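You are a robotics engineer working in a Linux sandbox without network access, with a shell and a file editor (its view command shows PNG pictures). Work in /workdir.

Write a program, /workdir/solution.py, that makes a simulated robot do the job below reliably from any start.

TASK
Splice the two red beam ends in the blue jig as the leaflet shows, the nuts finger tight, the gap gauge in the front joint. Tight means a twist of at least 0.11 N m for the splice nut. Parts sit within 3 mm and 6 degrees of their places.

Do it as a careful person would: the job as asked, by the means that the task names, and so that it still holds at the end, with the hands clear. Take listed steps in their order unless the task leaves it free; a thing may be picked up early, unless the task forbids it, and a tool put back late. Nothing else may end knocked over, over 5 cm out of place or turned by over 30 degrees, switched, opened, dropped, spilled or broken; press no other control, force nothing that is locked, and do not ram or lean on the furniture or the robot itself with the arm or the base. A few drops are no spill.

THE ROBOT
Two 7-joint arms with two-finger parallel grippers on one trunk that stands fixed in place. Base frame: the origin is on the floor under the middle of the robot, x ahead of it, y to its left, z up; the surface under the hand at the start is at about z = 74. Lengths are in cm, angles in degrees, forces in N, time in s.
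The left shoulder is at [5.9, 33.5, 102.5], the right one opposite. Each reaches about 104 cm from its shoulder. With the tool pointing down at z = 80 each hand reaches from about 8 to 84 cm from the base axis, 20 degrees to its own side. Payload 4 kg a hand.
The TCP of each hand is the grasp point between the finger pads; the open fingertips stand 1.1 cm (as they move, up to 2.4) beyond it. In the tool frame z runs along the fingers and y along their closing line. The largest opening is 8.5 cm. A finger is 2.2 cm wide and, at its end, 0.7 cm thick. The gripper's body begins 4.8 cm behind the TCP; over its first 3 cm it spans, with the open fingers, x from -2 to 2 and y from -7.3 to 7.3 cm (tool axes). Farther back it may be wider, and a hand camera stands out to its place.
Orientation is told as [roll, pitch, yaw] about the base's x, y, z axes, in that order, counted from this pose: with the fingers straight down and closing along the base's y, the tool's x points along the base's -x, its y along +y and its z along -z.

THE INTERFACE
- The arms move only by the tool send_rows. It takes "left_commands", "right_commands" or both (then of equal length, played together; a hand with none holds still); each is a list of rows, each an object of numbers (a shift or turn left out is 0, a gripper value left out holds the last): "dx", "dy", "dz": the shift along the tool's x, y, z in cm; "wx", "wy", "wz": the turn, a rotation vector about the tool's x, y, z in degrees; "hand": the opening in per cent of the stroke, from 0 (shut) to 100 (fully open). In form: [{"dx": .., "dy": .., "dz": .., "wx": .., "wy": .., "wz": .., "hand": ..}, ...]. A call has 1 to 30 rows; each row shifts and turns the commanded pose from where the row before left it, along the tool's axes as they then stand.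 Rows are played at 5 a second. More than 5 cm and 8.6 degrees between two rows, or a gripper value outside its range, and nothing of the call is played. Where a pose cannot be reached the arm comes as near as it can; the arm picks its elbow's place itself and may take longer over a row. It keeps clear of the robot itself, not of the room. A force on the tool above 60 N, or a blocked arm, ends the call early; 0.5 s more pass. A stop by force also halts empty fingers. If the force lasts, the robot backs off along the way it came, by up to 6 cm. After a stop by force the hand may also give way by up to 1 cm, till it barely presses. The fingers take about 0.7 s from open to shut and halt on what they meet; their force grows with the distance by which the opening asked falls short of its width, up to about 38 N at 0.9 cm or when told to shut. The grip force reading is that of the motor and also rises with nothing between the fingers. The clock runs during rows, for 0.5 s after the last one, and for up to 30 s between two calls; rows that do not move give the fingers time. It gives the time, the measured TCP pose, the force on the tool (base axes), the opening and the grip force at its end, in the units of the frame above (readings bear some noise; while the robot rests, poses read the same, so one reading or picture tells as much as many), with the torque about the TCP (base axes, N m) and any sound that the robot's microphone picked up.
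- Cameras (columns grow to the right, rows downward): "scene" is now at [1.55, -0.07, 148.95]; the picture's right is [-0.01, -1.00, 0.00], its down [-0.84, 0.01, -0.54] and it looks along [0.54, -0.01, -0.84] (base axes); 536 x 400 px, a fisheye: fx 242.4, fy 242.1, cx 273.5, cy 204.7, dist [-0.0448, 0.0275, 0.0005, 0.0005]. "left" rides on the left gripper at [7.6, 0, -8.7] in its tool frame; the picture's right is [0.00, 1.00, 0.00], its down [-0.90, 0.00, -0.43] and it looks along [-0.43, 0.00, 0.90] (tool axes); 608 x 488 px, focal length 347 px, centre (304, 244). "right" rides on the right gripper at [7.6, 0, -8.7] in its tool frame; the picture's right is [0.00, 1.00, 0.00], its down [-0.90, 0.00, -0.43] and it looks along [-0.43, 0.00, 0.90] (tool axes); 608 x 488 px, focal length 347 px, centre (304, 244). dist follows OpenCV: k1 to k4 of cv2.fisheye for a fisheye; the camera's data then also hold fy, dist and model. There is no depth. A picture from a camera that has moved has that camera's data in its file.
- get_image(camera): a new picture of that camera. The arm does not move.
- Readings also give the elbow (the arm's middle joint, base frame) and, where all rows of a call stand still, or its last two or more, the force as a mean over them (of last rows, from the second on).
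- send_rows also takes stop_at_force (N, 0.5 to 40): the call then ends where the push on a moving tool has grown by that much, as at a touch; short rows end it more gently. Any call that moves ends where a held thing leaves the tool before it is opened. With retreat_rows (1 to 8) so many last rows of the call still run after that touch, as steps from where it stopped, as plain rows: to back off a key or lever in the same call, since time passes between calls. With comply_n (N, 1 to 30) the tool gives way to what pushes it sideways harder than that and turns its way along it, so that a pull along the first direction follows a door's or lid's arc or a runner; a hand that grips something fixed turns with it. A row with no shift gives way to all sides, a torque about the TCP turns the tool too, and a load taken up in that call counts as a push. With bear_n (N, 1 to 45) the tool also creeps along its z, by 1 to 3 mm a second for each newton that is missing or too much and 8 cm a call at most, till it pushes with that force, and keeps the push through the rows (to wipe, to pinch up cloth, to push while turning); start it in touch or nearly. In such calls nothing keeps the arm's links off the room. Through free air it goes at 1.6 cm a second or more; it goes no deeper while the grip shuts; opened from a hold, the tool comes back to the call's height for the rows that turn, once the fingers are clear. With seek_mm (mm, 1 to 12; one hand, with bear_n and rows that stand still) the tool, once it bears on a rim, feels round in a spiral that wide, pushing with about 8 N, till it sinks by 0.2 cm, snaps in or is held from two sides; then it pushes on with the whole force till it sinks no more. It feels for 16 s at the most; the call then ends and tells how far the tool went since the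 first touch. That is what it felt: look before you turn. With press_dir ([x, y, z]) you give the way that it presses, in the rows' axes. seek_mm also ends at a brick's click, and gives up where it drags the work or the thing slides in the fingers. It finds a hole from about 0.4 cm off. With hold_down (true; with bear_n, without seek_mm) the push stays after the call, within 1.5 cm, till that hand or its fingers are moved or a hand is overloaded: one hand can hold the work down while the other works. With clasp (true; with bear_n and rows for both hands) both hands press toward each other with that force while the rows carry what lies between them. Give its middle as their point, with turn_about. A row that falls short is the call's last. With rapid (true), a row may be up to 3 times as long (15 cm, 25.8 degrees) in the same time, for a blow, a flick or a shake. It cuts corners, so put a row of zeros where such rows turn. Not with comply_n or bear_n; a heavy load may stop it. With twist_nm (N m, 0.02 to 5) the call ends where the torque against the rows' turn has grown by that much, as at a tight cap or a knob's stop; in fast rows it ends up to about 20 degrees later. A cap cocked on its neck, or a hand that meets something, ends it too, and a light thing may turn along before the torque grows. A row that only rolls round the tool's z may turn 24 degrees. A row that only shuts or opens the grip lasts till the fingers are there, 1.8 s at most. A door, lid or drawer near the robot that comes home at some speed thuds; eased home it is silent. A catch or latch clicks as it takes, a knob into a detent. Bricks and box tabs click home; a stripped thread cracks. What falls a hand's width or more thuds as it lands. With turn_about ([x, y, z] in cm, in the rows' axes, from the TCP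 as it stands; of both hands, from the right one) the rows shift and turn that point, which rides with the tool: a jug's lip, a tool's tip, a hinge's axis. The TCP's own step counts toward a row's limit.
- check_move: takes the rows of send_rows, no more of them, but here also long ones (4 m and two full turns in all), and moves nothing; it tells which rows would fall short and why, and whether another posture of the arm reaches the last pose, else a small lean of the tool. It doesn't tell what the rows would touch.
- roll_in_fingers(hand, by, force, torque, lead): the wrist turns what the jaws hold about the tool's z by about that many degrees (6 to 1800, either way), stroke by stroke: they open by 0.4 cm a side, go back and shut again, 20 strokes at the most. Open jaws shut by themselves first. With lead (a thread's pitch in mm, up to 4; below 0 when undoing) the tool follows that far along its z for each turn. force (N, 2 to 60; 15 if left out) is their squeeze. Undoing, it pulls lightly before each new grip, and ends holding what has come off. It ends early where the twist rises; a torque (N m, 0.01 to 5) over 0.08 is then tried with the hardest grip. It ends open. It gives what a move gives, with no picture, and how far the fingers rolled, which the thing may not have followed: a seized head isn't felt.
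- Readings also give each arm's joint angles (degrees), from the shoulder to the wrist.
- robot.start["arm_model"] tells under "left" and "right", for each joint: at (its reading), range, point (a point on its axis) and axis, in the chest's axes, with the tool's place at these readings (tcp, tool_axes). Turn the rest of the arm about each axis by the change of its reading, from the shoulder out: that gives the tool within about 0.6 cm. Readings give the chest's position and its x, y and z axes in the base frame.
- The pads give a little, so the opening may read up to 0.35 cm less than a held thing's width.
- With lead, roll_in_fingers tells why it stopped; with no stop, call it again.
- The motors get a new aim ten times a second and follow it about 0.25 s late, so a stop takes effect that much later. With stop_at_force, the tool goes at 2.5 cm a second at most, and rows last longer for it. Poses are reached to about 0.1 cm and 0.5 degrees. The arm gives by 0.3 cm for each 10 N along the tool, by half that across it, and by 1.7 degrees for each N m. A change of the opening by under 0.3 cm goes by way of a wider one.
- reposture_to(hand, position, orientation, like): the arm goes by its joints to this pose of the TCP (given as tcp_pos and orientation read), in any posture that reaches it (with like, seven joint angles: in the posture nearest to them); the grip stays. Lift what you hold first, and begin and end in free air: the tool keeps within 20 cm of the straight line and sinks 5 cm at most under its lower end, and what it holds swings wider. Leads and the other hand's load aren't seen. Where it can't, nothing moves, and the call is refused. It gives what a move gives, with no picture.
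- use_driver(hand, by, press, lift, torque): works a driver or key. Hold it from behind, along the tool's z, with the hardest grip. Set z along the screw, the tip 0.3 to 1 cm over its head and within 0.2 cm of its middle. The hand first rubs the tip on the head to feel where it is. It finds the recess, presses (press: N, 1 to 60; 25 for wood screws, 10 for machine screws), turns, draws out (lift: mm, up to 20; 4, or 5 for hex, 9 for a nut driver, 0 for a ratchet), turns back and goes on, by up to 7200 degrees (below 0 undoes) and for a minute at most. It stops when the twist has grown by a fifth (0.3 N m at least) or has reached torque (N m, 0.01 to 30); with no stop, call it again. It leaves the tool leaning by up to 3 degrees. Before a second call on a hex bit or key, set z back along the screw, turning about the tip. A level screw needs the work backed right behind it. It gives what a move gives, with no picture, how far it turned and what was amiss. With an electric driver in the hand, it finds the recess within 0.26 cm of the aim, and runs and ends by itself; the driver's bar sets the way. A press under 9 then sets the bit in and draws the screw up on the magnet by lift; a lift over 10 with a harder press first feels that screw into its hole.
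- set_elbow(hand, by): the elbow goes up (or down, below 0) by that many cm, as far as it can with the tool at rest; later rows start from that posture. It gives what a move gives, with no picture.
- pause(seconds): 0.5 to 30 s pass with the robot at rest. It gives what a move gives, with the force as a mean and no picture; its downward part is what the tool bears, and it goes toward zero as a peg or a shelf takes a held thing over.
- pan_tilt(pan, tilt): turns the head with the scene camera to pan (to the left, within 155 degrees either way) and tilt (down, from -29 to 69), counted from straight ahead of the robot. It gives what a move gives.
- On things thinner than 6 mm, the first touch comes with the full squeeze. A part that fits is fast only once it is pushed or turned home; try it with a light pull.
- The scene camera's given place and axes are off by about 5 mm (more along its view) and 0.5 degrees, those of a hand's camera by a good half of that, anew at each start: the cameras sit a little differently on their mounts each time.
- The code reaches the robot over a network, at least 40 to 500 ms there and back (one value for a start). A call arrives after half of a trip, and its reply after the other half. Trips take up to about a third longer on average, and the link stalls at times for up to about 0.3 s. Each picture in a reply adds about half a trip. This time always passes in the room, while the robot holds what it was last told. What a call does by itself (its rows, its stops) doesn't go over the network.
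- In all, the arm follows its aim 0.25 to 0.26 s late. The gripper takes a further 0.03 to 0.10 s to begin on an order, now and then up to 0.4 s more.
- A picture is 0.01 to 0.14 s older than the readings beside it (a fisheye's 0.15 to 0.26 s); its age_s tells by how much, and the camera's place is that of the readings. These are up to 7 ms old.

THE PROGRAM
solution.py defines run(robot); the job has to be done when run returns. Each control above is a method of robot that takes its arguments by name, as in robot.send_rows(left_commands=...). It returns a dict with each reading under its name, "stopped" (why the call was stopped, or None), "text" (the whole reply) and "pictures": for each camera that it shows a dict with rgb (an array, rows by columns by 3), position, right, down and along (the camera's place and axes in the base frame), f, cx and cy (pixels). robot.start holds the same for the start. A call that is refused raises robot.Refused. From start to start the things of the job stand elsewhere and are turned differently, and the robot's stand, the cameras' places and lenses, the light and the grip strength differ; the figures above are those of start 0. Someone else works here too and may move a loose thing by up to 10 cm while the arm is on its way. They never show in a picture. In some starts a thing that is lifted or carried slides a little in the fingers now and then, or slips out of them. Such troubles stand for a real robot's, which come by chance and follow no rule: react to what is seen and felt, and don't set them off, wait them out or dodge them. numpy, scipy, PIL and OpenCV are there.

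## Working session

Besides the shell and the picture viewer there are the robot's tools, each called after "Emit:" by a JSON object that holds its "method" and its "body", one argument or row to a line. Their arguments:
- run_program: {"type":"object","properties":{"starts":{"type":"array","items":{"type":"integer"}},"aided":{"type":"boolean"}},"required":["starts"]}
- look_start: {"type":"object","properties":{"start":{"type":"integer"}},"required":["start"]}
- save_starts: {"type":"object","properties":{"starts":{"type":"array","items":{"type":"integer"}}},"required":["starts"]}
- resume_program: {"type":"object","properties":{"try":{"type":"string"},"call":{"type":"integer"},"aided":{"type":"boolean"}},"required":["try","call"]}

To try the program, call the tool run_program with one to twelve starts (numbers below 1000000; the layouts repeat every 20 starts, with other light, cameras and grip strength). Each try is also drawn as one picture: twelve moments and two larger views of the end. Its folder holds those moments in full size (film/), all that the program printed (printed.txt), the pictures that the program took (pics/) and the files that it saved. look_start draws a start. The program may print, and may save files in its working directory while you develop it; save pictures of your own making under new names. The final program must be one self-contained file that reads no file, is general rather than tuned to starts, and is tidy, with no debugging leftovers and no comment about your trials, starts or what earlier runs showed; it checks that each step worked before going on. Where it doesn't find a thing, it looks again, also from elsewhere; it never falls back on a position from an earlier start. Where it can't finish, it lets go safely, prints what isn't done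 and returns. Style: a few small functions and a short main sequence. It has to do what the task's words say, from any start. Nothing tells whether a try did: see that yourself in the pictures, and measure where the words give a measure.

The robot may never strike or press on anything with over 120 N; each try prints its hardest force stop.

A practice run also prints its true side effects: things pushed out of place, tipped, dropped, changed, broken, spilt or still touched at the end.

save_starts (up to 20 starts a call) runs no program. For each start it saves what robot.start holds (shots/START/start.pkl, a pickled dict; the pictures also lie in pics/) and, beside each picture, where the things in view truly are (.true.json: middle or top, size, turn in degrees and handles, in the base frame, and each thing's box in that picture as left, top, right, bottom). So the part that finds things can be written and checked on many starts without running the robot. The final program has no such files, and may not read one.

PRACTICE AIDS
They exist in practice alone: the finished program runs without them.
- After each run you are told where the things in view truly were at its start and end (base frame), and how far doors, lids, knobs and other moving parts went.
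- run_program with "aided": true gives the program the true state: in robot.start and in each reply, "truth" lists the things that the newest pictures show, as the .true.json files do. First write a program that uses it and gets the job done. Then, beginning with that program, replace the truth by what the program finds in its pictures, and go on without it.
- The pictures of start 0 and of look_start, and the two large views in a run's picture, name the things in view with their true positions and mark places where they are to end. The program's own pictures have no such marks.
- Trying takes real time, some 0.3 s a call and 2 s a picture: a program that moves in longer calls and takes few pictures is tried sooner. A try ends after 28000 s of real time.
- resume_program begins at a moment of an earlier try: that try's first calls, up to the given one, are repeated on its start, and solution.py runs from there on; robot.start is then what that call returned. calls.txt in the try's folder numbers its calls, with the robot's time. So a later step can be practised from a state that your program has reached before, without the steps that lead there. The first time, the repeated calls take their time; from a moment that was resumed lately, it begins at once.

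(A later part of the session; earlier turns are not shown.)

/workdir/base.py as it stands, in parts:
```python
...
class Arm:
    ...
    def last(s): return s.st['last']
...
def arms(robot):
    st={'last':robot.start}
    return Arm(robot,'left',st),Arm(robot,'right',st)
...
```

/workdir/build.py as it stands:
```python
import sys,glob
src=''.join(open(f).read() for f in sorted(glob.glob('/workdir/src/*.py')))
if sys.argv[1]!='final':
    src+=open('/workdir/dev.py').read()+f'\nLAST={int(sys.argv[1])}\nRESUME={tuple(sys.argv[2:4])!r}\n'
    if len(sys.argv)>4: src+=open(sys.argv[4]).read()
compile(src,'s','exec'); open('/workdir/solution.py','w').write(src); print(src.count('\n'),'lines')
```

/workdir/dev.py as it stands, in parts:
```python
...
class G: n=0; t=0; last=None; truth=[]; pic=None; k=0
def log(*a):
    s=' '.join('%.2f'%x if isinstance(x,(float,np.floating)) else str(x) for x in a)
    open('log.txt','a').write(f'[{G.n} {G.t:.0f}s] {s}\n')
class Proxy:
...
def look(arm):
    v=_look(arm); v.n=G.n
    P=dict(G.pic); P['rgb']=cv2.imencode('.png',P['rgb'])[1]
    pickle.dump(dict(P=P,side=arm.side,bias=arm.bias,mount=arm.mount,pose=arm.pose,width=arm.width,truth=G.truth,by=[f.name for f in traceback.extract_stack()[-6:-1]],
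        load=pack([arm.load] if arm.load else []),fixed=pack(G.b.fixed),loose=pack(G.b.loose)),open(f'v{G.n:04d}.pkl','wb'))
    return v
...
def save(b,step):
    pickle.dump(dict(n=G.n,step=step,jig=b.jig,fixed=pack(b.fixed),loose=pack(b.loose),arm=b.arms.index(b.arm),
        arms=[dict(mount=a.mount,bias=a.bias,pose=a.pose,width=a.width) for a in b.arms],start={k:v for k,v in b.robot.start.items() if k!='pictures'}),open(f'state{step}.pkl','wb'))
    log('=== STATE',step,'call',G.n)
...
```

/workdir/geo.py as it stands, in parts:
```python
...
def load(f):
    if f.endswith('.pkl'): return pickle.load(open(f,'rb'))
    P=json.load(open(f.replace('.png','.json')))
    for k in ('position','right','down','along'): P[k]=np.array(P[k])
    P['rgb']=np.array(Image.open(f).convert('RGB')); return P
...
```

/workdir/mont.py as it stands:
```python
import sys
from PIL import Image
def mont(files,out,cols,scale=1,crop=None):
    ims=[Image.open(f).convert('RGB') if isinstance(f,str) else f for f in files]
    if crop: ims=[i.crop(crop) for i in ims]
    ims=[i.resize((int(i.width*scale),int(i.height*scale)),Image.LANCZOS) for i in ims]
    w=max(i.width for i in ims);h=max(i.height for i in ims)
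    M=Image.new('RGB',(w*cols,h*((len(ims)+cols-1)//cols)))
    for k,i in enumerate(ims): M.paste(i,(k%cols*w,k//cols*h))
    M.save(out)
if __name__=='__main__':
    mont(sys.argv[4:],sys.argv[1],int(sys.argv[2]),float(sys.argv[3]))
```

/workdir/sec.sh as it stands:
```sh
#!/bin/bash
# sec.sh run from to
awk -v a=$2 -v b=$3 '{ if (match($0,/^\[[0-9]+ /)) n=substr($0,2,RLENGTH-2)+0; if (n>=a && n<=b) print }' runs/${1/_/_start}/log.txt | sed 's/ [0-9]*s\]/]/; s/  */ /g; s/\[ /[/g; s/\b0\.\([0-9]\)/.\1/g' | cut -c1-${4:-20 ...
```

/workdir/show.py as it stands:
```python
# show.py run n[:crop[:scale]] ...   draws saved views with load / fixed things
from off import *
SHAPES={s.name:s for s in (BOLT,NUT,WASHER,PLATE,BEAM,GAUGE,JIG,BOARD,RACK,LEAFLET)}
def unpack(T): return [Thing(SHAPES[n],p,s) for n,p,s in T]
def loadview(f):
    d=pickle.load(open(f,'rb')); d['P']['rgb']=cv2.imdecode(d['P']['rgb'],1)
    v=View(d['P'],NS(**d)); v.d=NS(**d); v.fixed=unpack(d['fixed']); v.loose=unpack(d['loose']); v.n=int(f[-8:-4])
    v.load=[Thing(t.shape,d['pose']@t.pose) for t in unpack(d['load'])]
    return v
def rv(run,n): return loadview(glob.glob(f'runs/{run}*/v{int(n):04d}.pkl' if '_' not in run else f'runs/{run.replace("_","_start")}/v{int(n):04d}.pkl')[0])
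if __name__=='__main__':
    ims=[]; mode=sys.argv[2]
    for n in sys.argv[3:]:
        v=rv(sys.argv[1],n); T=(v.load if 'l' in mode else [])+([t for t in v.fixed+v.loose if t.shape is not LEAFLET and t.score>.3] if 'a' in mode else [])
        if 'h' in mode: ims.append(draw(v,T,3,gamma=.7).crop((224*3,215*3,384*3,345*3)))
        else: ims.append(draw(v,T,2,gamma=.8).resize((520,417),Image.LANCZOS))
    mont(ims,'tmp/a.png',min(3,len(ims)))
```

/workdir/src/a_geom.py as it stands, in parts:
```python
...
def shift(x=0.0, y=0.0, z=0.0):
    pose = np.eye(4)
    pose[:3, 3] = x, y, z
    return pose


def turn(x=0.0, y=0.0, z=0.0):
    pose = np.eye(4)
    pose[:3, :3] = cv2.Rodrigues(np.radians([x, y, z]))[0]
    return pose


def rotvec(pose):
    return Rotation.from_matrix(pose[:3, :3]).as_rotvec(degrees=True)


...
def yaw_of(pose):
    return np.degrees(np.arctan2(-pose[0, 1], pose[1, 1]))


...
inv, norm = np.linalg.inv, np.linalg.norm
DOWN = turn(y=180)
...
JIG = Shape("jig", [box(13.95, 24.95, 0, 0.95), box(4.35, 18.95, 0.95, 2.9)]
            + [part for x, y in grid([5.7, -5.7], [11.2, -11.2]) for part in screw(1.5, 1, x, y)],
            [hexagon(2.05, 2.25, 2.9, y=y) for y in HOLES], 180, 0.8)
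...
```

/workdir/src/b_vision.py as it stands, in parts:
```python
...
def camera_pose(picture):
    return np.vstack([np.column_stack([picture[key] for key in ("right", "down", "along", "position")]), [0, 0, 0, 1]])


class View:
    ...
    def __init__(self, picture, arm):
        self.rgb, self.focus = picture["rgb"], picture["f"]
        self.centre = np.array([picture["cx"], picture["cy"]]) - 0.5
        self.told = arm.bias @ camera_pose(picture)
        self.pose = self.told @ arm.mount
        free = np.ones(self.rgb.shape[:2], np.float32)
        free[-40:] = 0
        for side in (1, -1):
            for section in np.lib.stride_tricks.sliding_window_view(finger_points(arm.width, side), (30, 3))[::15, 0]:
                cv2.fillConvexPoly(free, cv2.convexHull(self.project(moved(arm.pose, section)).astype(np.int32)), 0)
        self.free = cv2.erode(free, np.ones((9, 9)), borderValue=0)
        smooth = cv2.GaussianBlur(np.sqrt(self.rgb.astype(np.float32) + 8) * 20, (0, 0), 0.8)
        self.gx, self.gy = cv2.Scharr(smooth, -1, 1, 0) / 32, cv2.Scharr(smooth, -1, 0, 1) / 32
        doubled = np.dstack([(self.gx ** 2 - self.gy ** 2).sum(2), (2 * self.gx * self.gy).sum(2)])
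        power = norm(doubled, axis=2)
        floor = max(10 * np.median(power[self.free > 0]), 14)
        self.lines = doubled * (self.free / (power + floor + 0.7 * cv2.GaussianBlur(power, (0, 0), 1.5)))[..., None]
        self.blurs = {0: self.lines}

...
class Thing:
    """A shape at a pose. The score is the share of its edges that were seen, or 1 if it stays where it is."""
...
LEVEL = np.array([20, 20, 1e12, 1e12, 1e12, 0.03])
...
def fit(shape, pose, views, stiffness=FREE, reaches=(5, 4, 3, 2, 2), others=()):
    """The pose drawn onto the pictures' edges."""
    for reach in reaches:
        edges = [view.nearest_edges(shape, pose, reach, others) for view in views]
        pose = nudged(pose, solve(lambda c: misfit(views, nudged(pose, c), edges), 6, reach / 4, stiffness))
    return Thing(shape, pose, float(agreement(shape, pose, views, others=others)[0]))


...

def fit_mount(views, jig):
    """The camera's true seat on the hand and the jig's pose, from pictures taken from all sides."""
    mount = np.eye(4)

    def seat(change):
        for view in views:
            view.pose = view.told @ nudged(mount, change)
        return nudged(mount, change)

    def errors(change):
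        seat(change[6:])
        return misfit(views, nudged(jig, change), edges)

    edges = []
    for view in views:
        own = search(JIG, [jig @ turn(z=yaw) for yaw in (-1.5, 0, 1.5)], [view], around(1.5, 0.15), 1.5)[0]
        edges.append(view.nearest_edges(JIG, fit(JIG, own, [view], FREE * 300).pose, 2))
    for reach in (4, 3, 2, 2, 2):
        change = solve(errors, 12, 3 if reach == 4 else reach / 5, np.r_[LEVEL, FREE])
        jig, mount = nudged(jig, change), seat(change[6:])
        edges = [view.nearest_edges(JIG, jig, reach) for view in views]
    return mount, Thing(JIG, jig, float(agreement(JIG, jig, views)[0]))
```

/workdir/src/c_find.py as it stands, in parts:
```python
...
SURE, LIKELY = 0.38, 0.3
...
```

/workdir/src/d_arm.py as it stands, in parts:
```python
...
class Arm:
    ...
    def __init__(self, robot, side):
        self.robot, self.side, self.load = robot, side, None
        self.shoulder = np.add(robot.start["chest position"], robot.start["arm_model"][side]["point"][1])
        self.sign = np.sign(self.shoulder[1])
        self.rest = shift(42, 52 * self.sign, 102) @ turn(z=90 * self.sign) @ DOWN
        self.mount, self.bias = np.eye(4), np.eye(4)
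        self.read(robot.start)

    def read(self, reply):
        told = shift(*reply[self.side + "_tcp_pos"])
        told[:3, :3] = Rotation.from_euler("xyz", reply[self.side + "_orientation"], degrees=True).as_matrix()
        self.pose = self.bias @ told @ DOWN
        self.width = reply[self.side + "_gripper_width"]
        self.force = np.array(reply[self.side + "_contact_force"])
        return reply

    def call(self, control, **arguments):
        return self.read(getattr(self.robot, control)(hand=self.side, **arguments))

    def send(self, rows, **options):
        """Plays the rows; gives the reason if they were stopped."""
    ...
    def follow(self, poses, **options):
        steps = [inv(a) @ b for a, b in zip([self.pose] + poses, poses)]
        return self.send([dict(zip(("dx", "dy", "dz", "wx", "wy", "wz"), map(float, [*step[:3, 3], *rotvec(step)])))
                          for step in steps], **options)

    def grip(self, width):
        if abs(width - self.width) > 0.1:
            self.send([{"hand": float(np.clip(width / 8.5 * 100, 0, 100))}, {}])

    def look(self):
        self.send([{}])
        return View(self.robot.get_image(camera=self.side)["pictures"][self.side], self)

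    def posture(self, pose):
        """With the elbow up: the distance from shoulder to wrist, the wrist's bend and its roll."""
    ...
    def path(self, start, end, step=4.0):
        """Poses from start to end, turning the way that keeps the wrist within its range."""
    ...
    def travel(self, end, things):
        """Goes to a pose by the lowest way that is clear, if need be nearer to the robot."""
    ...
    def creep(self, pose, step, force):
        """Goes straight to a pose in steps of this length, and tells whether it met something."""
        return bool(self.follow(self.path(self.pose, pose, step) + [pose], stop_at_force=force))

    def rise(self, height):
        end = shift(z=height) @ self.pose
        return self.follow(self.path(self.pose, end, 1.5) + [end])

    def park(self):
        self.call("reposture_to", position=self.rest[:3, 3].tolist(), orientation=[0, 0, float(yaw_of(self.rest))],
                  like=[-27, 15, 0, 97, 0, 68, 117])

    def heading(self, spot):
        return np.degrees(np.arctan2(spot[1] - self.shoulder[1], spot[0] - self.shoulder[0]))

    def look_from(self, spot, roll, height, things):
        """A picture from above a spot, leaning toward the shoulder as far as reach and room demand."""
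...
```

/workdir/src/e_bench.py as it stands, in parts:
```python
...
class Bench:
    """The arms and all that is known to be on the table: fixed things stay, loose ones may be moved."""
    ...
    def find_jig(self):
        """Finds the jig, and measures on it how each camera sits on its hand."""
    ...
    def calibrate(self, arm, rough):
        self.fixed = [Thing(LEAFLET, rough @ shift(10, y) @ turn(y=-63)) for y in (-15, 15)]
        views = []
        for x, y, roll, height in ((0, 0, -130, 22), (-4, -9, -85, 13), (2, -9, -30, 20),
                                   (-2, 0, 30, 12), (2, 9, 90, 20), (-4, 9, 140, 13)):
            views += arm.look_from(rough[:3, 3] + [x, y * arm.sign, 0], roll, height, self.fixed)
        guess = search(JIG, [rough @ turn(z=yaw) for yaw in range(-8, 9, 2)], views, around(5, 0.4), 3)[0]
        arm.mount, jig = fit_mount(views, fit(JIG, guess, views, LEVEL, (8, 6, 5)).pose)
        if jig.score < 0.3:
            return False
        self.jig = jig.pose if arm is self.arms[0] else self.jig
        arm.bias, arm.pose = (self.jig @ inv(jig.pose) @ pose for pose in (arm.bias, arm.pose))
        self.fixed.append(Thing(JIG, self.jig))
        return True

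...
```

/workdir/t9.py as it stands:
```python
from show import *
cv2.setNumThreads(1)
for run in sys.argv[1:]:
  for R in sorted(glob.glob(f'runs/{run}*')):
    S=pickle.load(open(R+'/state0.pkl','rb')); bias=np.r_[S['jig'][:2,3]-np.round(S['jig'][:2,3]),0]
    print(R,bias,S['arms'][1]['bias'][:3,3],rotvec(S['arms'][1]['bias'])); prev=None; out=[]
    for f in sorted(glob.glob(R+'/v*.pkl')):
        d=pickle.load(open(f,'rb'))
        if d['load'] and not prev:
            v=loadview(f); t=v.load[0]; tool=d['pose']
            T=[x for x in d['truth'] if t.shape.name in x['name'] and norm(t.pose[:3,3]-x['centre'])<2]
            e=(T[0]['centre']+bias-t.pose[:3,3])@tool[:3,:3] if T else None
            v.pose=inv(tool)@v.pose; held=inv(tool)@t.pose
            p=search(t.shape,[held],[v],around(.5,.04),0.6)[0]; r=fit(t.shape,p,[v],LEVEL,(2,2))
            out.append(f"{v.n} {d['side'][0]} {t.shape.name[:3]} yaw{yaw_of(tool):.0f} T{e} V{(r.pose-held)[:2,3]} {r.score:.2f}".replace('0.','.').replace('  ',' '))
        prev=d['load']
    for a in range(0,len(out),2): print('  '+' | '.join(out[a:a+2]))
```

```bash
cd /workdir && cat > t10.py <<'E'
from show import *
X=[]
for f in sorted(glob.glob('runs/011_start2/v*.pkl')):
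    d=pickle.load(open(f,'rb'))
    if d['side']=='right': m=inv(d['pose'])@d['bias']@camera_pose(d['P']); X.append(np.r_[m[:3,3],rotvec(m)])
print(np.mean(X,0),np.std(X,0)*100)
E
python t10.py; for n in 549 551 552 553 554 555 556 557 558 559; do grep -A26 "^## $n " runs/011_start2/replies.txt | grep '^##\|^right_tcp\|^right_ori\|^right_gripper_w\|^right_joint' | head -5 | sed "s/'right_commands': //; s/\([0-9]\.[0-9][0-9]\)[0-9]*/\1/g" | tr '\n' ' ' | cut -c1-330; echo; done; python show.py 011_2 a 544 547 550 562
```

```text
[  7.63   0.03  -8.69 -19.99 -19.97  88.36] [7.96 7.26 1.78 4.05 4.58 3.05]
## 549 send_rows {(1, {})} right_tcp_pos: [48.86, -15.97, 83.04] right_orientation: [0.0, 0.1, -175.1] right_gripper_width: 8.5 right_joint angles: [32.3, 35.9, 16.2, 101.4, -13.5, 44.6, -4.5] 

## 551 send_rows {(2, {'hand': 36.47})} right_tcp_pos: [48.86, -15.97, 83.04] right_orientation: [0.0, 0.1, -175.1] right_gripper_width: 3.06 right_joint angles: [32.3, 35.9, 16.2, 101.4, -13.5, 44.6, -4.5] 

## 552 send_rows {(10, {'dx': -0.00, 'dy': 0.00, 'dz': 0.49, 'wx': -8.24e-07, 'wy': -0.01, 'wz': 0.00}), 'stop_at_force': 5} right_tcp_pos: [48.77, -16.06, 78.57] right_orientation: [0.0, 0.0, -175.1] right_gripper_width: 3.06 right_joint angles: [30.9, 40.5, 14.3, 103.4, -15.1, 38.0, -3.1] 

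## 553 send_rows {(2, {'dx': 0.07, 'dy': -0.04, 'dz': -0.05, 'wx': -4.62e-26, 'wy': 0.0, 'wz': -3.24e-16})} right_tcp_pos: [48.88, -15.96, 78.61] right_orientation: [0.0, 0.1, -175.1] right_gripper_width: 3.06 right_joint angles: [31.0, 40.5, 14.3, 103.1, -15.1, 38.1, -3.2] 

## 554 send_rows {(2, {'dx': -0.04, 'dy': 0.04, 'dz': -0.01, 'wx': -4.58e-19, 'wy': 5.55e-18, 'wz': 3.03e-16})} right_tcp_pos: [48.88, -16.05, 78.6] right_orientation: [0.0, 0.1, -175.1] right_gripper_width: 3.06 right_joint angles: [30.8, 40.5, 14.3, 103.2, -15.1, 38.1, -3.1] 

## 555 send_rows {(2, {'dx': -0.04, 'dy': -0.04, 'dz': -0.02, 'wx': -4.58e-19, 'wy': 5.55e-18, 'wz': 3.03e-16})} right_tcp_pos: [48.79, -16.06, 78.62] right_orientation: [0.0, 0.1, -175.1] right_gripper_width: 3.06 right_joint angles: [30.9, 40.4, 14.3, 103.4, -15.1, 38.0, -3.1] 

## 556 send_rows {(2, {'dx': 0.05, 'dy': -0.04, 'dz': -0.00, 'wx': -4.58e-19, 'wy': 5.55e-18, 'wz': 3.03e-16})} right_tcp_pos: [48.9, -15.96, 78.61] right_orientation: [0.0, 0.0, -175.1] right_gripper_width: 3.06 right_joint angles: [31.0, 40.5, 14.3, 103.1, -15.1, 38.2, -3.2] 

## 557 send_rows {(10, {'dx': -0.00, 'dy': 0.00, 'dz': 0.10, 'wx': 5.25e-10, 'wy': 5.00e-11, 'wz': 0.00}), 'stop_at_force': 3.5} right_tcp_pos: [48.73, -15.89, 77.66] right_orientation: [0.0, 0.0, -175.1] right_gripper_width: 3.06 right_joint angles: [30.8, 41.5, 13.9, 103.6, -15.4, 36.7, -3.0] 

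## 558 send_rows {(2, {'hand': 0.0})} right_tcp_pos: [48.74, -15.89, 77.68] right_orientation: [0.0, 0.0, -175.1] right_gripper_width: 2.36 right_joint angles: [30.8, 41.5, 13.9, 103.6, -15.4, 36.7, -3.0] 

## 559 send_rows {(5, {'dx': -1.14e-12, 'dy': 1.14e-11, 'dz': -1.25, 'wx': 5.23e-10, 'wy': 5.26e-11, 'wz': 7.44e-15})} right_tcp_pos: [48.72, -15.92, 82.88] right_orientation: [0.0, 0.0, -175.1] right_gripper_width: 2.36 right_joint angles: [33.0, 36.0, 16.9, 101.7, -14.2, 44.3, -4.0] 
```

```bash
cd /workdir && cat > x2.py <<'E'
def run(robot):
    robot=Proxy(robot)
    try:
        G.b=b=Bench(robot); b.find_jig(); A=b.arm
        v=A.look_from(b.jig[:3,3]+[-2,-4,0],120,12,b.fixed)[0]
        M=inv(A.pose)@v.told; aim=A.pose.copy(); J=fit(JIG,b.jig,[v],LEVEL).pose
        rng=np.random.default_rng(0)
        for k in range(16):
            d=rng.normal(0,[.06,.06,.03] if k<8 else [2,2,1.5]); w=rng.normal(0,.2,3)*(k>4)*[1,1,1 if k<12 else 20]
            A.send([dict(zip(("dx","dy","dz","wx","wy","wz"),map(float,[*np.clip(d,-2.8,2.8),*w]))),{}]); aim=aim@shift(*np.clip(d,-2.8,2.8))@turn(*w)
            v=A.look(); cam=v.told@inv(M); j=fit(JIG,J,[v],LEVEL).pose
            log('read',(A.pose-aim)[:3,3],rotvec(A.pose@inv(aim)),'cam',(cam-aim)[:3,3],rotvec(cam@inv(aim)),'jig',(j-J)[:2,3],yaw_of(j)-yaw_of(J))
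    except Exception: log(traceback.format_exc())
E
python build.py 0 x 0 x2.py
```

```text
1153 lines
```

Emit:
{"method": "run_program", "body": {
  "starts": [2],
  "aided": true
}}

```text
start 2: the program ran to its end; ended at 113 s after 94 calls; force stops 0; side effects: none; picture: runs/012_start2/film.png
truly, at the start (base frame, cm): splice bolt middle [44.7, -3.2, 75.9], turned -160.0 degrees; splice washer middle [48.7, -16.0, 75.7], turned -90.0 degrees; splice bolt middle [59.0, -25.0, 76.7], turned -169.0 degrees; splice washer middle [48.7, -21.0, 75.7], turned -90.0 degrees; splice bolt middle [70.5, -13.2, 75.9], turned -83.0 degrees; splice washer middle [48.7, -26.0, 75.7], turned -90.0 degrees; splice bolt middle [49.6, -39.1, 75.9], turned 18.0 degrees; splice washer middle [48.2, -31.0, 75.7], turned -88.0 degrees; cover plate middle [44.0, 32.0, 76.3], turned -90.0 degrees; beam end middle [68.7, 37.6, 76.7], turned -169.0 degrees; cover plate middle [53.0, 32.0, 76.3], turned -90.0 degrees; beam end middle [66.8, 24.9, 76.7], turned -90.0 degrees; gap gauge middle [50.2, 17.4, 75.4], turned 89.0 degrees; splice nut middle [60.5, -15.2, 75.3], turned -162.0 degrees; splice nut middle [56.0, -19.4, 75.3], turned -100.0 degrees; splice nut middle [52.8, -23.6, 75.3], turned -61.0 degrees
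truly, at the end (base frame, cm): splice bolt middle [44.7, -3.2, 75.9], turned -160.0 degrees; cover plate middle [44.0, 32.0, 76.3], turned -90.0 degrees; beam end middle [68.7, 37.6, 76.7], turned -169.0 degrees; cover plate middle [53.0, 32.0, 76.3], turned -90.0 degrees; beam end middle [66.8, 24.9, 76.7], turned -90.0 degrees; gap gauge middle [50.2, 17.4, 75.4], turned 89.0 degrees; leaflet middle [86.2, -0.2, 87.3], turned -88.0 degrees
```

```bash
cd /workdir; ./sec.sh 012_2 0 1000
```

```text
[49] read [-.11 .03 -.02] [-0. -0. 0.] cam [-.13 .02 .03] [-.01 .02 0. ] jig [-.02 .02] .02
[52] read [-.07 .02 -.03] [-0. -0. 0.] cam [-.05 -.02 .02] [-0. -.01 .01] jig [.02 -0. ] .03
[55] read [-.1 -.01 -.02] [-0. -0. 0.] cam [-.07 -.02 0. ] [-0. -0. .01] jig [-.01 -0. ] .02
[58] read [-.04 .02 -.02] [-0. -0. 0.] cam [-.01 .01 -0. ] [0. 0. .01] jig [-.01 -0. ] .02
[61] read [-.04 .07 -.05] [-0. -0. 0.] cam [-.01 .06 -.03] [-0. -0. .01] jig [-.01 -0. ] .02
[64] read [-.05 .01 -.05] [.04 .11 .07] cam [-.02 0. -.03] [.04 .11 .08] jig [-.01 -0. ] .02
[67] read [-.06 -.03 -.03] [-.31 -.11 -.13] cam [-.05 -.04 -.02] [-.23 -.12 -.13] jig [-.03 -0. ] -.00
[70] read [-.09 .04 -.07] [-.02 -.16 .27] cam [-.08 .03 -.04] [.06 -.16 .27] jig [.01 0. ] .03
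[73] read [-.12 .21 -.01] [-.03 .1 -.1 ] cam [-.09 .19 -.01] [.03 .13 -.07] jig [.01 .01] -.03
[76] read [-.1 .13 .03] [-.17 .23 .16] cam [-.06 .12 .04] [-.19 .23 .17] jig [.01 .01] -.02
[79] read [-.1 .42 -.16] [-.1 .14 .11] cam [-.09 .45 -.13] [-.11 .14 .11] jig [.02 .04] -.02
[82] read [-.06 .41 -.06] [-.1 .3 .25] cam [-.05 .4 -.03] [-.05 .25 .18] jig [.01 .01] -.02
[85] read [.02 .1 -.07] [-.1 -.16 .19] cam [.03 .11 -.04] [-.11 -.16 .13] jig [.01 .04] .04
[88] read [.05 .14 -.11] [-.22 .21 .03] cam [.04 .09 -.09] [-.22 .19 -.01] jig [-0. -.01] .12
[91] read [-.07 .02 -.16] [-.1 .16 .09] cam [-.06 -0. -.13] [-.1 .2 .12] jig [0. 0.] .22
[94] read [-.01 -.09 -.1 ] [-.01 .09 .01] cam [.01 -.09 -.09] [-.04 .04 0. ] jig [.04 -0. ] .05
```

```bash
cd /workdir && cat > t10.py <<'E'
from show import *
np.set_printoptions(precision=3)
for R in sorted(glob.glob('runs/011*')):
  D=[pickle.load(open(f,'rb')) for f in sorted(glob.glob(R+'/v*.pkl'))]
  for side in ('left','right'):
    E=[d for d in D if d['side']==side]
    A=np.vstack([np.c_[d['pose'][:3,:3],np.eye(3)] for d in E]); y=np.concatenate([(d['bias']@camera_pose(d['P'])-d['pose'])[:3,3] for d in E])
    x=np.linalg.lstsq(A,y,rcond=None)[0]; r=(y-A@x).reshape(-1,3)
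    x6=np.linalg.lstsq(A[:18],y[:18],rcond=None)[0]
    m=np.mean([inv(d['pose'])@d['bias']@camera_pose(d['P']) for d in E],0)
    print(R,side,x,r.std(0),abs(r).max(0),x6[:3],np.degrees(np.arctan2(m[0,2],m[2,2])))
E
python t10.py; cat runs/011_start2/pics/000_right.json
```

```text
runs/011_start0 left [ 7.63  -0.    -8.738  0.057  0.059 -0.072] [0.015 0.015 0.018] [0.051 0.036 0.034] [ 7.63  -0.011 -8.628] -25.487007837680395
runs/011_start0 right [ 7.635  0.001 -8.702  0.063 -0.096 -0.005] [0.016 0.018 0.015] [0.05  0.048 0.043] [ 7.636  0.004 -8.925] -25.490741038634148
runs/011_start17 left [ 7.634 -0.004 -8.667 -0.065 -0.069 -0.006] [0.017 0.017 0.015] [0.037 0.05  0.038] [ 7.638 -0.001 -9.378] -25.47945292008668
runs/011_start17 right [ 7.633  0.    -8.677 -0.07   0.113  0.024] [0.017 0.016 0.017] [0.051 0.042 0.042] [ 7.642 -0.011 -9.931] -25.499093833597446
runs/011_start2 left [ 7.634  0.002 -8.754 -0.018  0.074 -0.09 ] [0.015 0.015 0.017] [0.038 0.037 0.053] [ 7.634  0.007 -8.829] -25.493615328316253
runs/011_start2 right [ 7.631 -0.003 -8.594  0.111  0.002  0.1  ] [0.017 0.016 0.018] [0.049 0.038 0.05 ] [ 7.63  -0.003 -8.701] -25.475324968689684
runs/011_start4 left [ 7.538 -0.001 -8.48   0.011  0.065 -0.015] [0.015 0.016 0.017] [0.049 0.038 0.039] [ 7.539  0.009 -8.558] -25.45975834525425
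runs/011_start4 right [ 7.634 -0.002 -8.53   0.088 -0.037  0.161] [0.018 0.016 0.015] [0.061 0.039 0.042] [ 7.636 -0.007 -8.002] -25.51817588567074
{"position": [42.86, -20.33, 108.51], "right": [-0.0006, 1.0, 0.0006], "down": [0.9016, 0.0003, 0.4324], "along": [0.4324, 0.0007, -0.9016], "f": 346.6, "cx": 304.0, "cy": 244.0, "age_s": 0.03}
```

```bash
cd /workdir && python - <<'E'
p='/workdir/src/b_vision.py'; s=open(p).read()
s=s.replace('''        self.told = arm.bias @ camera_pose(picture)
        self.pose = self.told @ arm.mount
''','''        self.tool, self.pose = arm.pose, arm.pose @ arm.mount
''').replace('view.told @','view.tool @').replace('def fit_mount(views, jig):','def fit_mount(views, mount, jig):').replace('''    mount = np.eye(4)

    def seat''','''    def seat''')
open(p,'w').write(s)
p='/workdir/src/d_arm.py'; s=open(p).read()
s=s.replace('''        self.mount, self.bias = np.eye(4), np.eye(4)
        self.read(robot.start)
''','''        self.read(robot.start)
        self.mount = inv(self.pose) @ camera_pose(robot.start["pictures"][side])
''').replace('self.bias @ told @ DOWN','told @ DOWN')
open(p,'w').write(s)
p='/workdir/src/e_bench.py'; s=open(p).read()
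s=s.replace('fit_mount(views, fit(','fit_mount(views, arm.mount, fit(').replace('''        if jig.score < 0.3:
            return False
        self.jig = jig.pose if arm is self.arms[0] else self.jig
        arm.bias, arm.pose = (self.jig @ inv(jig.pose) @ pose for pose in (arm.bias, arm.pose))
        self.fixed.append(Thing(JIG, self.jig))
        return True''','''        self.jig = jig.pose
        self.fixed.append(Thing(JIG, jig.pose))
        return jig.score > LIKELY''')
open(p,'w').write(s)
p='/workdir/dev.py'; s=open(p).read()
s=s.replace('bias=arm.bias,','').replace('bias=a.bias,','').replace("start={k:v for k,v in b.robot.start.items() if k!='pictures'}","start=b.robot.start")
open(p,'w').write(s)
E
cat > t11.py <<'E'
# converts the views of run 011 to the new convention (pose from TCP reading, recalibrated mount)
from show import *
cv2.setNumThreads(1)
for R in sorted(glob.glob('runs/011*')):
  F=sorted(glob.glob(R+'/v*.pkl')); D=[pickle.load(open(f,'rb')) for f in F]; J=pickle.load(open(R+'/state0.pkl','rb'))['jig']
  for side in ('left','right'):
    E=[(f,d) for f,d in zip(F,D) if d['side']==side]
    for f,d in E: d['pose']=inv(d.pop('bias',np.eye(4)))@d['pose']
    m=inv(E[0][1]['pose'])@camera_pose(E[0][1]['P'])
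    for f,d in E[:6]: d['mount']=m; pickle.dump(d,open(f,'wb'))
    m2,jig=fit_mount([loadview(f) for f,d in E[:6]],m,J)
    print(R,side,jig.pose[:2,3],'%.2f %.2f'%(yaw_of(jig.pose),jig.score),m2[:3,3])
    for f,d in E: d['mount']=m2; pickle.dump(d,open(f,'wb'))
E
python t11.py; sed -i 's/bias=np.r_.*/bias=np.zeros(3)/; s/print(R,bias.*; prev/print(R); prev/' t9.py; python t9.py 011_start2
```

```text
runs/011_start0 left [60.   -0.01] 0.08 0.56 [ 7.68 -0.08 -8.76]
runs/011_start0 right [60. -0.] 0.06 0.56 [ 7.71  0.11 -8.53]
runs/011_start17 left [55.02 -0.02] 0.04 0.56 [ 7.53 -0.14 -8.8 ]
runs/011_start17 right [55.01 -0.02] -0.06 0.57 [ 7.68  0.21 -8.82]
runs/011_start2 left [60.01  4.98] 0.01 0.58 [ 7.87  0.28 -9.22]
runs/011_start2 right [60.01  5.  ] -0.04 0.57 [ 7.7  -0.23 -8.82]
runs/011_start4 left [ 50. -10.] 0.07 0.55 [ 7.77 -0.59 -9.53]
runs/011_start4 right [ 49.99 -10.  ] -0.08 0.57 [ 7.61 -0.04 -8.62]
runs/011_start2
  116 r bol yaw-50 T[-.01 -.03 -.01] V[-.05 -.02] .39 | 144 l bol yaw60 T[ .08 .03 -.02] V[-.35 -.14] .16
  181 r bol yaw-75 T[ .05 .05 -.03] V[ .01 -.02] .43 | 227 r bol yaw105 T[ .05 .02 -.01] V[ .46 -.08] .04
  275 r bol yaw135 T[-.03 .05 -.04] V[-.08 -.06] .36 | 313 l cov yaw90 T[ .06 .01 -.01] V[.07 . ] .54
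  349 l bea yaw91 T[-.06 -.11 .34] V[-.01 -.49] .24 | 382 l bea yaw-90 T[.01 .04 .23] V[.07 .15] .31
  418 l cov yaw90 T[-.08 .05 -.07] V[-.04 .01] .52 | 456 r was yaw-40 T[-.05 -.  -.01] V[-.14 -.02] .36
  487 l was yaw60 T[-.01 .04 -.06] V[.01 . ] .57 | 524 r was yaw-45 T[-.07 .01 .01] V[-.12 -.03] .43
  562 r was yaw-45 T[-.11 .05 .01] V[-.15 -.03] .39 | 610 r was yaw-60 T[-.14 .03 -.05] V[-.16 -.03] .48
  655 r nut yaw-40 T[-.1  .03 -.05] V[-.06 -.01] .42 | 682 l nut yaw60 T[ .04 -.04 .01] V[ .  -.01] .45
  722 r nut yaw-60 T[ .01 -.02 -.01] V[ .03 -.01] .39 | 759 r nut yaw-60 T[.05 .03 . ] V[ .04 -. ] .38
  793 r nut yaw-60 T[-.05 -.01 .09] V[-.05 -.02] .47 | 833 l gap yaw90 T[ .16 .03 -.05] V[.12 .04] .36
  894 l gap yaw90 T[ .08 -.06 -.03] V[ .07 -.01] .40
```

```bash
cd /workdir && cat > x3.py <<'E'
def run(robot):
    robot=Proxy(robot)
    try:
        G.b=b=Bench(robot); L,A=b.arms; L.park(); A.park(); T0=robot.start['truth']
        p=np.array([t['centre'] for t in T0 if 'washer' in t['name'] and t['centre'][2]<75][0])
        yaw=A.heading(p)+60; A.travel(shift(*p)@shift(z=8)@turn(z=yaw)@DOWN,[]); k=0
        for rep in range(4):
          for mode in ('hard','soft','press','pressoft','bear'):
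            k+=1; A.grip(3.1); robot.get_image(camera='right')
            p=np.array(min([t['centre'] for t in G.truth if 'washer' in t['name']],key=lambda c:norm(c-p)))
            tool=shift(p[0],p[1],74.8+2.4)@turn(z=yaw+k*7%40)@DOWN
            A.follow(A.path(A.pose,shift(z=.5)@tool,1.5)+[shift(z=.5)@tool]); A.creep(shift(z=-.5)@tool,.12,3.5); z0=A.pose[2,3]-tool[2,3]; f0=A.force[2]
            if 'pres' in mode: A.send([{'dz':.15}])
            f1=A.force[2]
            if mode=='bear': A.send([{},{},{},{'hand':0.},{}],bear_n=6)
            elif 'soft' in mode: A.send([{'hand':1.95/.085},{}])
            else: A.grip(0)
            w=A.width; z1=A.pose[2,3]-tool[2,3]; f2=A.force[2]; gf=G.last['right_gripper_force']; tr=None
            if w>1:
                A.send([{'dz':-.6},{}]); robot.get_image(camera='right'); t=min([t for t in G.truth if 'washer' in t['name']],key=lambda t:norm(t['centre']-p)); tr=(round(A.pose[2,3]-t['centre'][2],2),t['tilt'],A.width); A.send([{'dz':.3}])
            else: A.send([{'dz':-1}])
            log(mode,'z',z0,z1,'f',f0,f1,f2,'w',w,gf,tr)
            A.grip(3.1); A.rise(2)
        g=[t for t in T0 if 'gauge' in t['name']][0]
        tool=min([shift(*g['centre'])@shift(z=2.6)@turn(z=g['yaw']+a)@DOWN for a in (0,180)],key=lambda t:abs(A.posture(t)[2]))
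        A.rise(8); A.travel(shift(z=9)@tool,[]); A.grip(4); A.creep(tool,.5,5); A.grip(0); A.rise(15)
        A.call('reposture_to',position=[45,-12,100],orientation=[90,0,0])
        L.call('reposture_to',position=[45,-4,100],orientation=[-90,0,0]); L.look()
        A.send([{'wz':22.5}]*4); L.look(); A.send([{'wz':-22.5}]*4); L.send([{'dx':-3,'dz':-.5}]*2); L.look(); A.send([{'wz':22.5}]*4); L.look()
        log(A.pose,L.pose)
    except Exception: log(traceback.format_exc())
E
python build.py 0 x 0 x3.py
```

```text
1165 lines
```

Emit:
{"method": "run_program", "body": {
  "starts": [4,17],
  "aided": true
}}

```text
start 4: the program ran to its end; ended at 264 s after 207 calls; force stops 1, the hardest at 60 N; side effects: sp gauge is still touched; picture: runs/013_start4/film.png
truly, at the start (base frame, cm): splice washer middle [38.7, -31.0, 75.7], turned -90.0 degrees; splice bolt middle [33.0, -13.6, 75.9], turned 46.0 degrees; splice washer middle [38.7, -36.0, 75.7], turned -90.0 degrees; splice bolt middle [38.7, -16.7, 74.8], turned 92.0 degrees; splice washer middle [44.3, -31.8, 74.9], turned -83.0 degrees; splice bolt middle [36.3, -22.8, 75.9], turned -72.0 degrees; splice washer middle [38.7, -46.1, 75.7], turned -93.0 degrees; cover plate middle [34.0, 17.0, 76.3], turned -90.0 degrees; beam end middle [49.6, 38.3, 76.7], turned 130.0 degrees; cover plate middle [43.0, 17.0, 76.3], turned -90.0 degrees; beam end middle [59.1, 10.9, 76.7], turned -87.0 degrees; gap gauge middle [50.6, 6.8, 75.4], turned -86.0 degrees; splice nut middle [48.3, -25.6, 74.5], turned 88.0 degrees; splice nut middle [50.5, -31.8, 75.3], turned 120.0 degrees; splice nut middle [46.6, -41.7, 75.3], turned -32.0 degrees; splice nut middle [43.2, -36.4, 75.3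], turned -92.0 degrees
truly, at the end (base frame, cm): splice bolt middle [31.4, 2.5, 75.9], turned 142.0 degrees; splice washer middle [38.5, -31.0, 75.7], turned -91.0 degrees; splice washer middle [38.7, -36.0, 75.7], turned -90.0 degrees; splice bolt middle [38.7, -16.7, 74.8], turned 92.0 degrees; splice washer middle [44.3, -30.6, 74.9], turned 5.0 degrees; splice washer middle [38.7, -46.1, 75.7], turned -93.0 degrees; cover plate middle [34.0, 17.0, 76.3], turned -90.0 degrees; beam end middle [49.6, 38.3, 76.7], turned 130.0 degrees; cover plate middle [43.0, 17.0, 76.3], turned -90.0 degrees; beam end middle [59.1, 10.9, 76.7], turned -87.0 degrees; gap gauge middle [44.9, -9.5, 100.0], turned 0.0 degrees; splice nut middle [48.3, -25.6, 74.5], turned 88.0 degrees; splice nut middle [50.5, -31.8, 75.3], turned 120.0 degrees; splice nut middle [46.6, -41.7, 75.3], turned -32.0 degrees; splice nut middle [43.2, -36.4, 75.3], turned -92.0 degrees; leaflet middle [76.5, -19.9, 87.3], turned -99.0 degrees

start 17: the program ran to its end; ended at 279 s after 198 calls; force stops 0; side effects: sp gauge is still touched; picture: runs/013_start17/film.png
truly, at the start (base frame, cm): splice bolt middle [76.2, -19.0, 75.9], turned 0.0 degrees; splice washer middle [43.7, -21.0, 75.7], turned -90.0 degrees; splice bolt middle [45.0, 6.7, 74.8], turned -93.0 degrees; splice washer middle [48.1, -22.3, 74.9], turned -89.0 degrees; splice bolt middle [66.2, -2.0, 75.9], turned -14.0 degrees; splice washer middle [45.6, -30.9, 75.4], turned -90.0 degrees; splice bolt middle [43.3, -43.7, 75.9], turned -152.0 degrees; splice washer middle [43.7, -36.0, 75.7], turned -90.0 degrees; cover plate middle [39.0, 27.0, 76.3], turned -90.0 degrees; beam end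 middle [67.8, 37.1, 76.7], turned -126.0 degrees; cover plate middle [48.0, 27.0, 76.3], turned -90.0 degrees; beam end middle [62.9, 21.9, 76.7], turned 157.0 degrees; gap gauge middle [35.1, -15.7, 75.4], turned -148.0 degrees; splice nut middle [51.5, -16.0, 75.0], turned 78.0 degrees; splice nut middle [52.1, -22.5, 75.3], turned -93.0 degrees; splice nut middle [51.3, -27.2, 75.3], turned -40.0 degrees
truly, at the end (base frame, cm): splice washer middle [45.6, -30.9, 75.4], turned -90.0 degrees; splice bolt middle [43.3, -43.7, 75.9], turned -152.0 degrees; splice washer middle [43.7, -36.0, 75.7], turned -90.0 degrees; cover plate middle [39.0, 27.0, 76.3], turned -90.0 degrees; beam end middle [67.8, 37.1, 76.7], turned -126.0 degrees; cover plate middle [48.0, 27.0, 76.3], turned -90.0 degrees; beam end middle [62.9, 21.9, 76.7], turned 157.0 degrees; gap gauge middle [44.9, -9.4, 99.8], turned -1.0 degrees; splice nut middle [55.9, -26.1, 75.3], turned -92.0 degrees; splice nut middle [51.3, -27.2, 75.3], turned -40.0 degrees; splice nut middle [49.5, -36.0, 75.3], turned -59.0 degrees; leaflet middle [84.2, 7.6, 87.3], turned -89.0 degrees
```

```bash
cd /workdir; for s in 4 17; do ./sec.sh 013_$s 0 1000 | sed 's/np.float64//' | sort -k2,2 -s; done; python mont.py tmp/a.png 2 1.3 $(ls runs/013_start4/pics/*left.png | tail -4)
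```

```text
 [0. -0. 1. -12.07]
 [-0. -1. -0. 100.02]
 [.96 .27 -0. 100.05]
 [0. 0. 0. 1. ]] [[-1. 0. 0. 50.99]
 [-0. 0. -1. -2.92]
 [0. 0. 0. 1. ]]
[207] [[-.27 .96 0. 44.91]
[48] bear z -.04 .02 f 1.00 1.00 5.80 w 2.31 32.30 ((2.35), 0, 2.31)
[93] bear z -.04 .04 f .30 .30 5.10 w 2.32 35.00 ((2.63), 0, .0)
[138] bear z .11 .24 f .40 .40 6.40 w .01 24.80 None
[185] bear z -.05 .02 f .70 .70 5.20 w 2.37 35.10 ((2.69), 0, .01)
[10] hard z -.05 .21 f .60 .60 1.70 w .00 24.40 None
[55] hard z -.05 .23 f -.60 -.60 6.60 w .01 24.40 None
[102] hard z -.05 .04 f .50 .50 2.10 w 2.26 35.00 ((2.34), 0, 2.26)
[147] hard z -.05 .03 f -.40 -.40 3.50 w 2.39 34.70 ((2.35), 0, 2.36)
[29] press z -.06 .05 f 1.20 1.80 8.10 w 2.31 34.50 ((2.6), 0, .03)
[74] press z -.03 .01 f .20 3.80 7.10 w 2.39 34.80 ((2.32), 0, 2.39)
[121] press z -.08 .02 f 1.40 2.80 6.50 w 2.33 35.10 ((2.62), 0, .01)
[166] press z -.06 .00 f .60 2.30 6.50 w 2.29 34.30 ((2.32), 0, 2.29)
[39] pressoft z -.06 .02 f -.20 3.40 4.50 w 2.28 10.20 ((2.3), 0, 2.28)
[84] pressoft z -.04 .00 f -.50 2.70 5.70 w 2.41 13.00 ((2.3), 0, 2.41)
[131] pressoft z .13 .23 f .40 3.20 8.10 w 2.00 2.10 ((2.81), 0, 1.89)
[176] pressoft z -.05 .01 f .40 2.70 6.40 w 2.37 12.70 ((2.31), 0, 2.37)
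[19] soft z -.06 .03 f .50 .50 4.50 w 2.28 10.20 ((2.33), 1, 2.28)
[64] soft z .11 .23 f 1.00 1.00 2.50 w 1.99 .00 ((2.97), 0, 1.99)
[111] soft z -.06 -.01 f .60 .60 2.80 w 2.26 9.80 ((2.32), 0, 2.26)
[156] soft z -.06 -.01 f .40 .40 3.00 w 2.26 10.20 ((2.27), 0, 2.26)
[9] stopped: stopped in row 2 (right hand): the force on the tool passed its limit at 60 N (the readings are from after the stop); the commanded pose is now the measured one
[10] stopped: stopped in row 1 (right hand): the held thing left the tool; the commanded pose is now the measured one
[27] stopped: stopped in row 2 (right hand): the held thing left the tool; the commanded pose is now the measured one
[55] stopped: stopped in row 1 (right hand): the held thing left the tool; the commanded pose is now the measured one
[91] stopped: stopped in row 2 (right hand): the held thing left the tool; the commanded pose is now the measured one
[119] stopped: stopped in row 2 (right hand): the held thing left the tool; the commanded pose is now the measured one
[129] stopped: stopped in row 2 (right hand): the held thing left the tool; the commanded pose is now the measured one
[138] stopped: stopped in row 1 (right hand): the held thing left the tool; the commanded pose is now the measured one
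[147] stopped: stopped in row 1 (right hand): the held thing left the tool; the commanded pose is now the measured one
[183] stopped: stopped in row 2 (right hand): the held thing left the tool; the commanded pose is now the measured one
 [-0. -0. 1. -12.07]
 [-.01 -1. -0. 100.05]
 [.96 .27 0. 99.98]
 [0. 0. 0. 1. ]] [[-1. .01 0. 50.96]
 [-0. 0. -1. -3.06]
 [0. 0. 0. 1. ]]
[198] [[-.27 .96 -0. 44.86]
[49] bear z -.04 .03 f .40 .40 4.80 w 2.36 28.00 ((2.3), 0, 2.36)
[92] bear z -.05 .03 f -.90 -.90 5.10 w 2.41 30.10 ((2.35), 0, 2.41)
[133] bear z .73 .23 f 1.60 1.60 3.30 w .00 19.50 None
[176] bear z .70 .23 f 1.30 1.30 4.90 w .00 19.10 None
[11] hard z -.02 .03 f .20 .20 2.80 w 2.37 29.70 ((2.35), 0, 2.37)
[56] hard z .37 .38 f .00 .00 -.30 w .02 21.80 None
[99] hard z -.06 .21 f .00 .00 5.00 w .03 20.00 None
[142] hard z -.04 .03 f .40 .40 2.70 w 2.33 29.60 ((2.33), 0, 2.33)
[30] press z -.06 .03 f .60 2.00 5.00 w 2.33 30.20 ((2.57), 0, .01)
[73] press z .14 .24 f -.10 1.20 7.20 w .01 19.80 None
[116] press z .13 .24 f 1.00 3.20 6.40 w .00 20.00 None
[159] press z .38 .25 f .10 2.60 -.30 w .00 21.30 None
[40] pressoft z -.04 .01 f .00 2.60 5.40 w 2.39 19.60 ((2.28), 1, 2.39)
[83] pressoft z .69 .54 f -.10 3.50 -.40 w 2.00 .00 ((3.47), 0, 2.0)
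[126] pressoft z .15 .24 f .40 3.00 4.70 w 2.03 3.60 ((2.89), 0, 1.91)
[169] pressoft z .17 .26 f 1.20 1.20 -.30 w 1.82 .00 ((3.12), 0, 2.01)
[20] soft z -.06 -.01 f 1.30 1.30 2.40 w 2.28 14.60 ((2.31), 0, 2.28)
[65] soft z .13 .24 f .50 .50 4.40 w 1.77 .10 ((3.08), 0, 1.96)
[108] soft z .17 .28 f .00 .00 2.70 w 1.72 .10 ((3.11), 0, 1.93)
[151] soft z -.05 -.01 f .80 .80 1.80 w 2.28 13.90 ((2.33), 0, 2.28)
[28] stopped: stopped in row 2 (right hand): the held thing left the tool; the commanded pose is now the measured one
[73] stopped: stopped in row 1 (right hand): the held thing left the tool; the commanded pose is now the measured one
[99] stopped: stopped in row 1 (right hand): the held thing left the tool; the commanded pose is now the measured one
[116] stopped: stopped in row 1 (right hand): the held thing left the tool; the commanded pose is now the measured one
[124] stopped: stopped in row 2 (right hand): the held thing left the tool; the commanded pose is now the measured one
[166] stopped: stopped in row 2 (right hand): the held thing left the tool; the commanded pose is now the measured one
```

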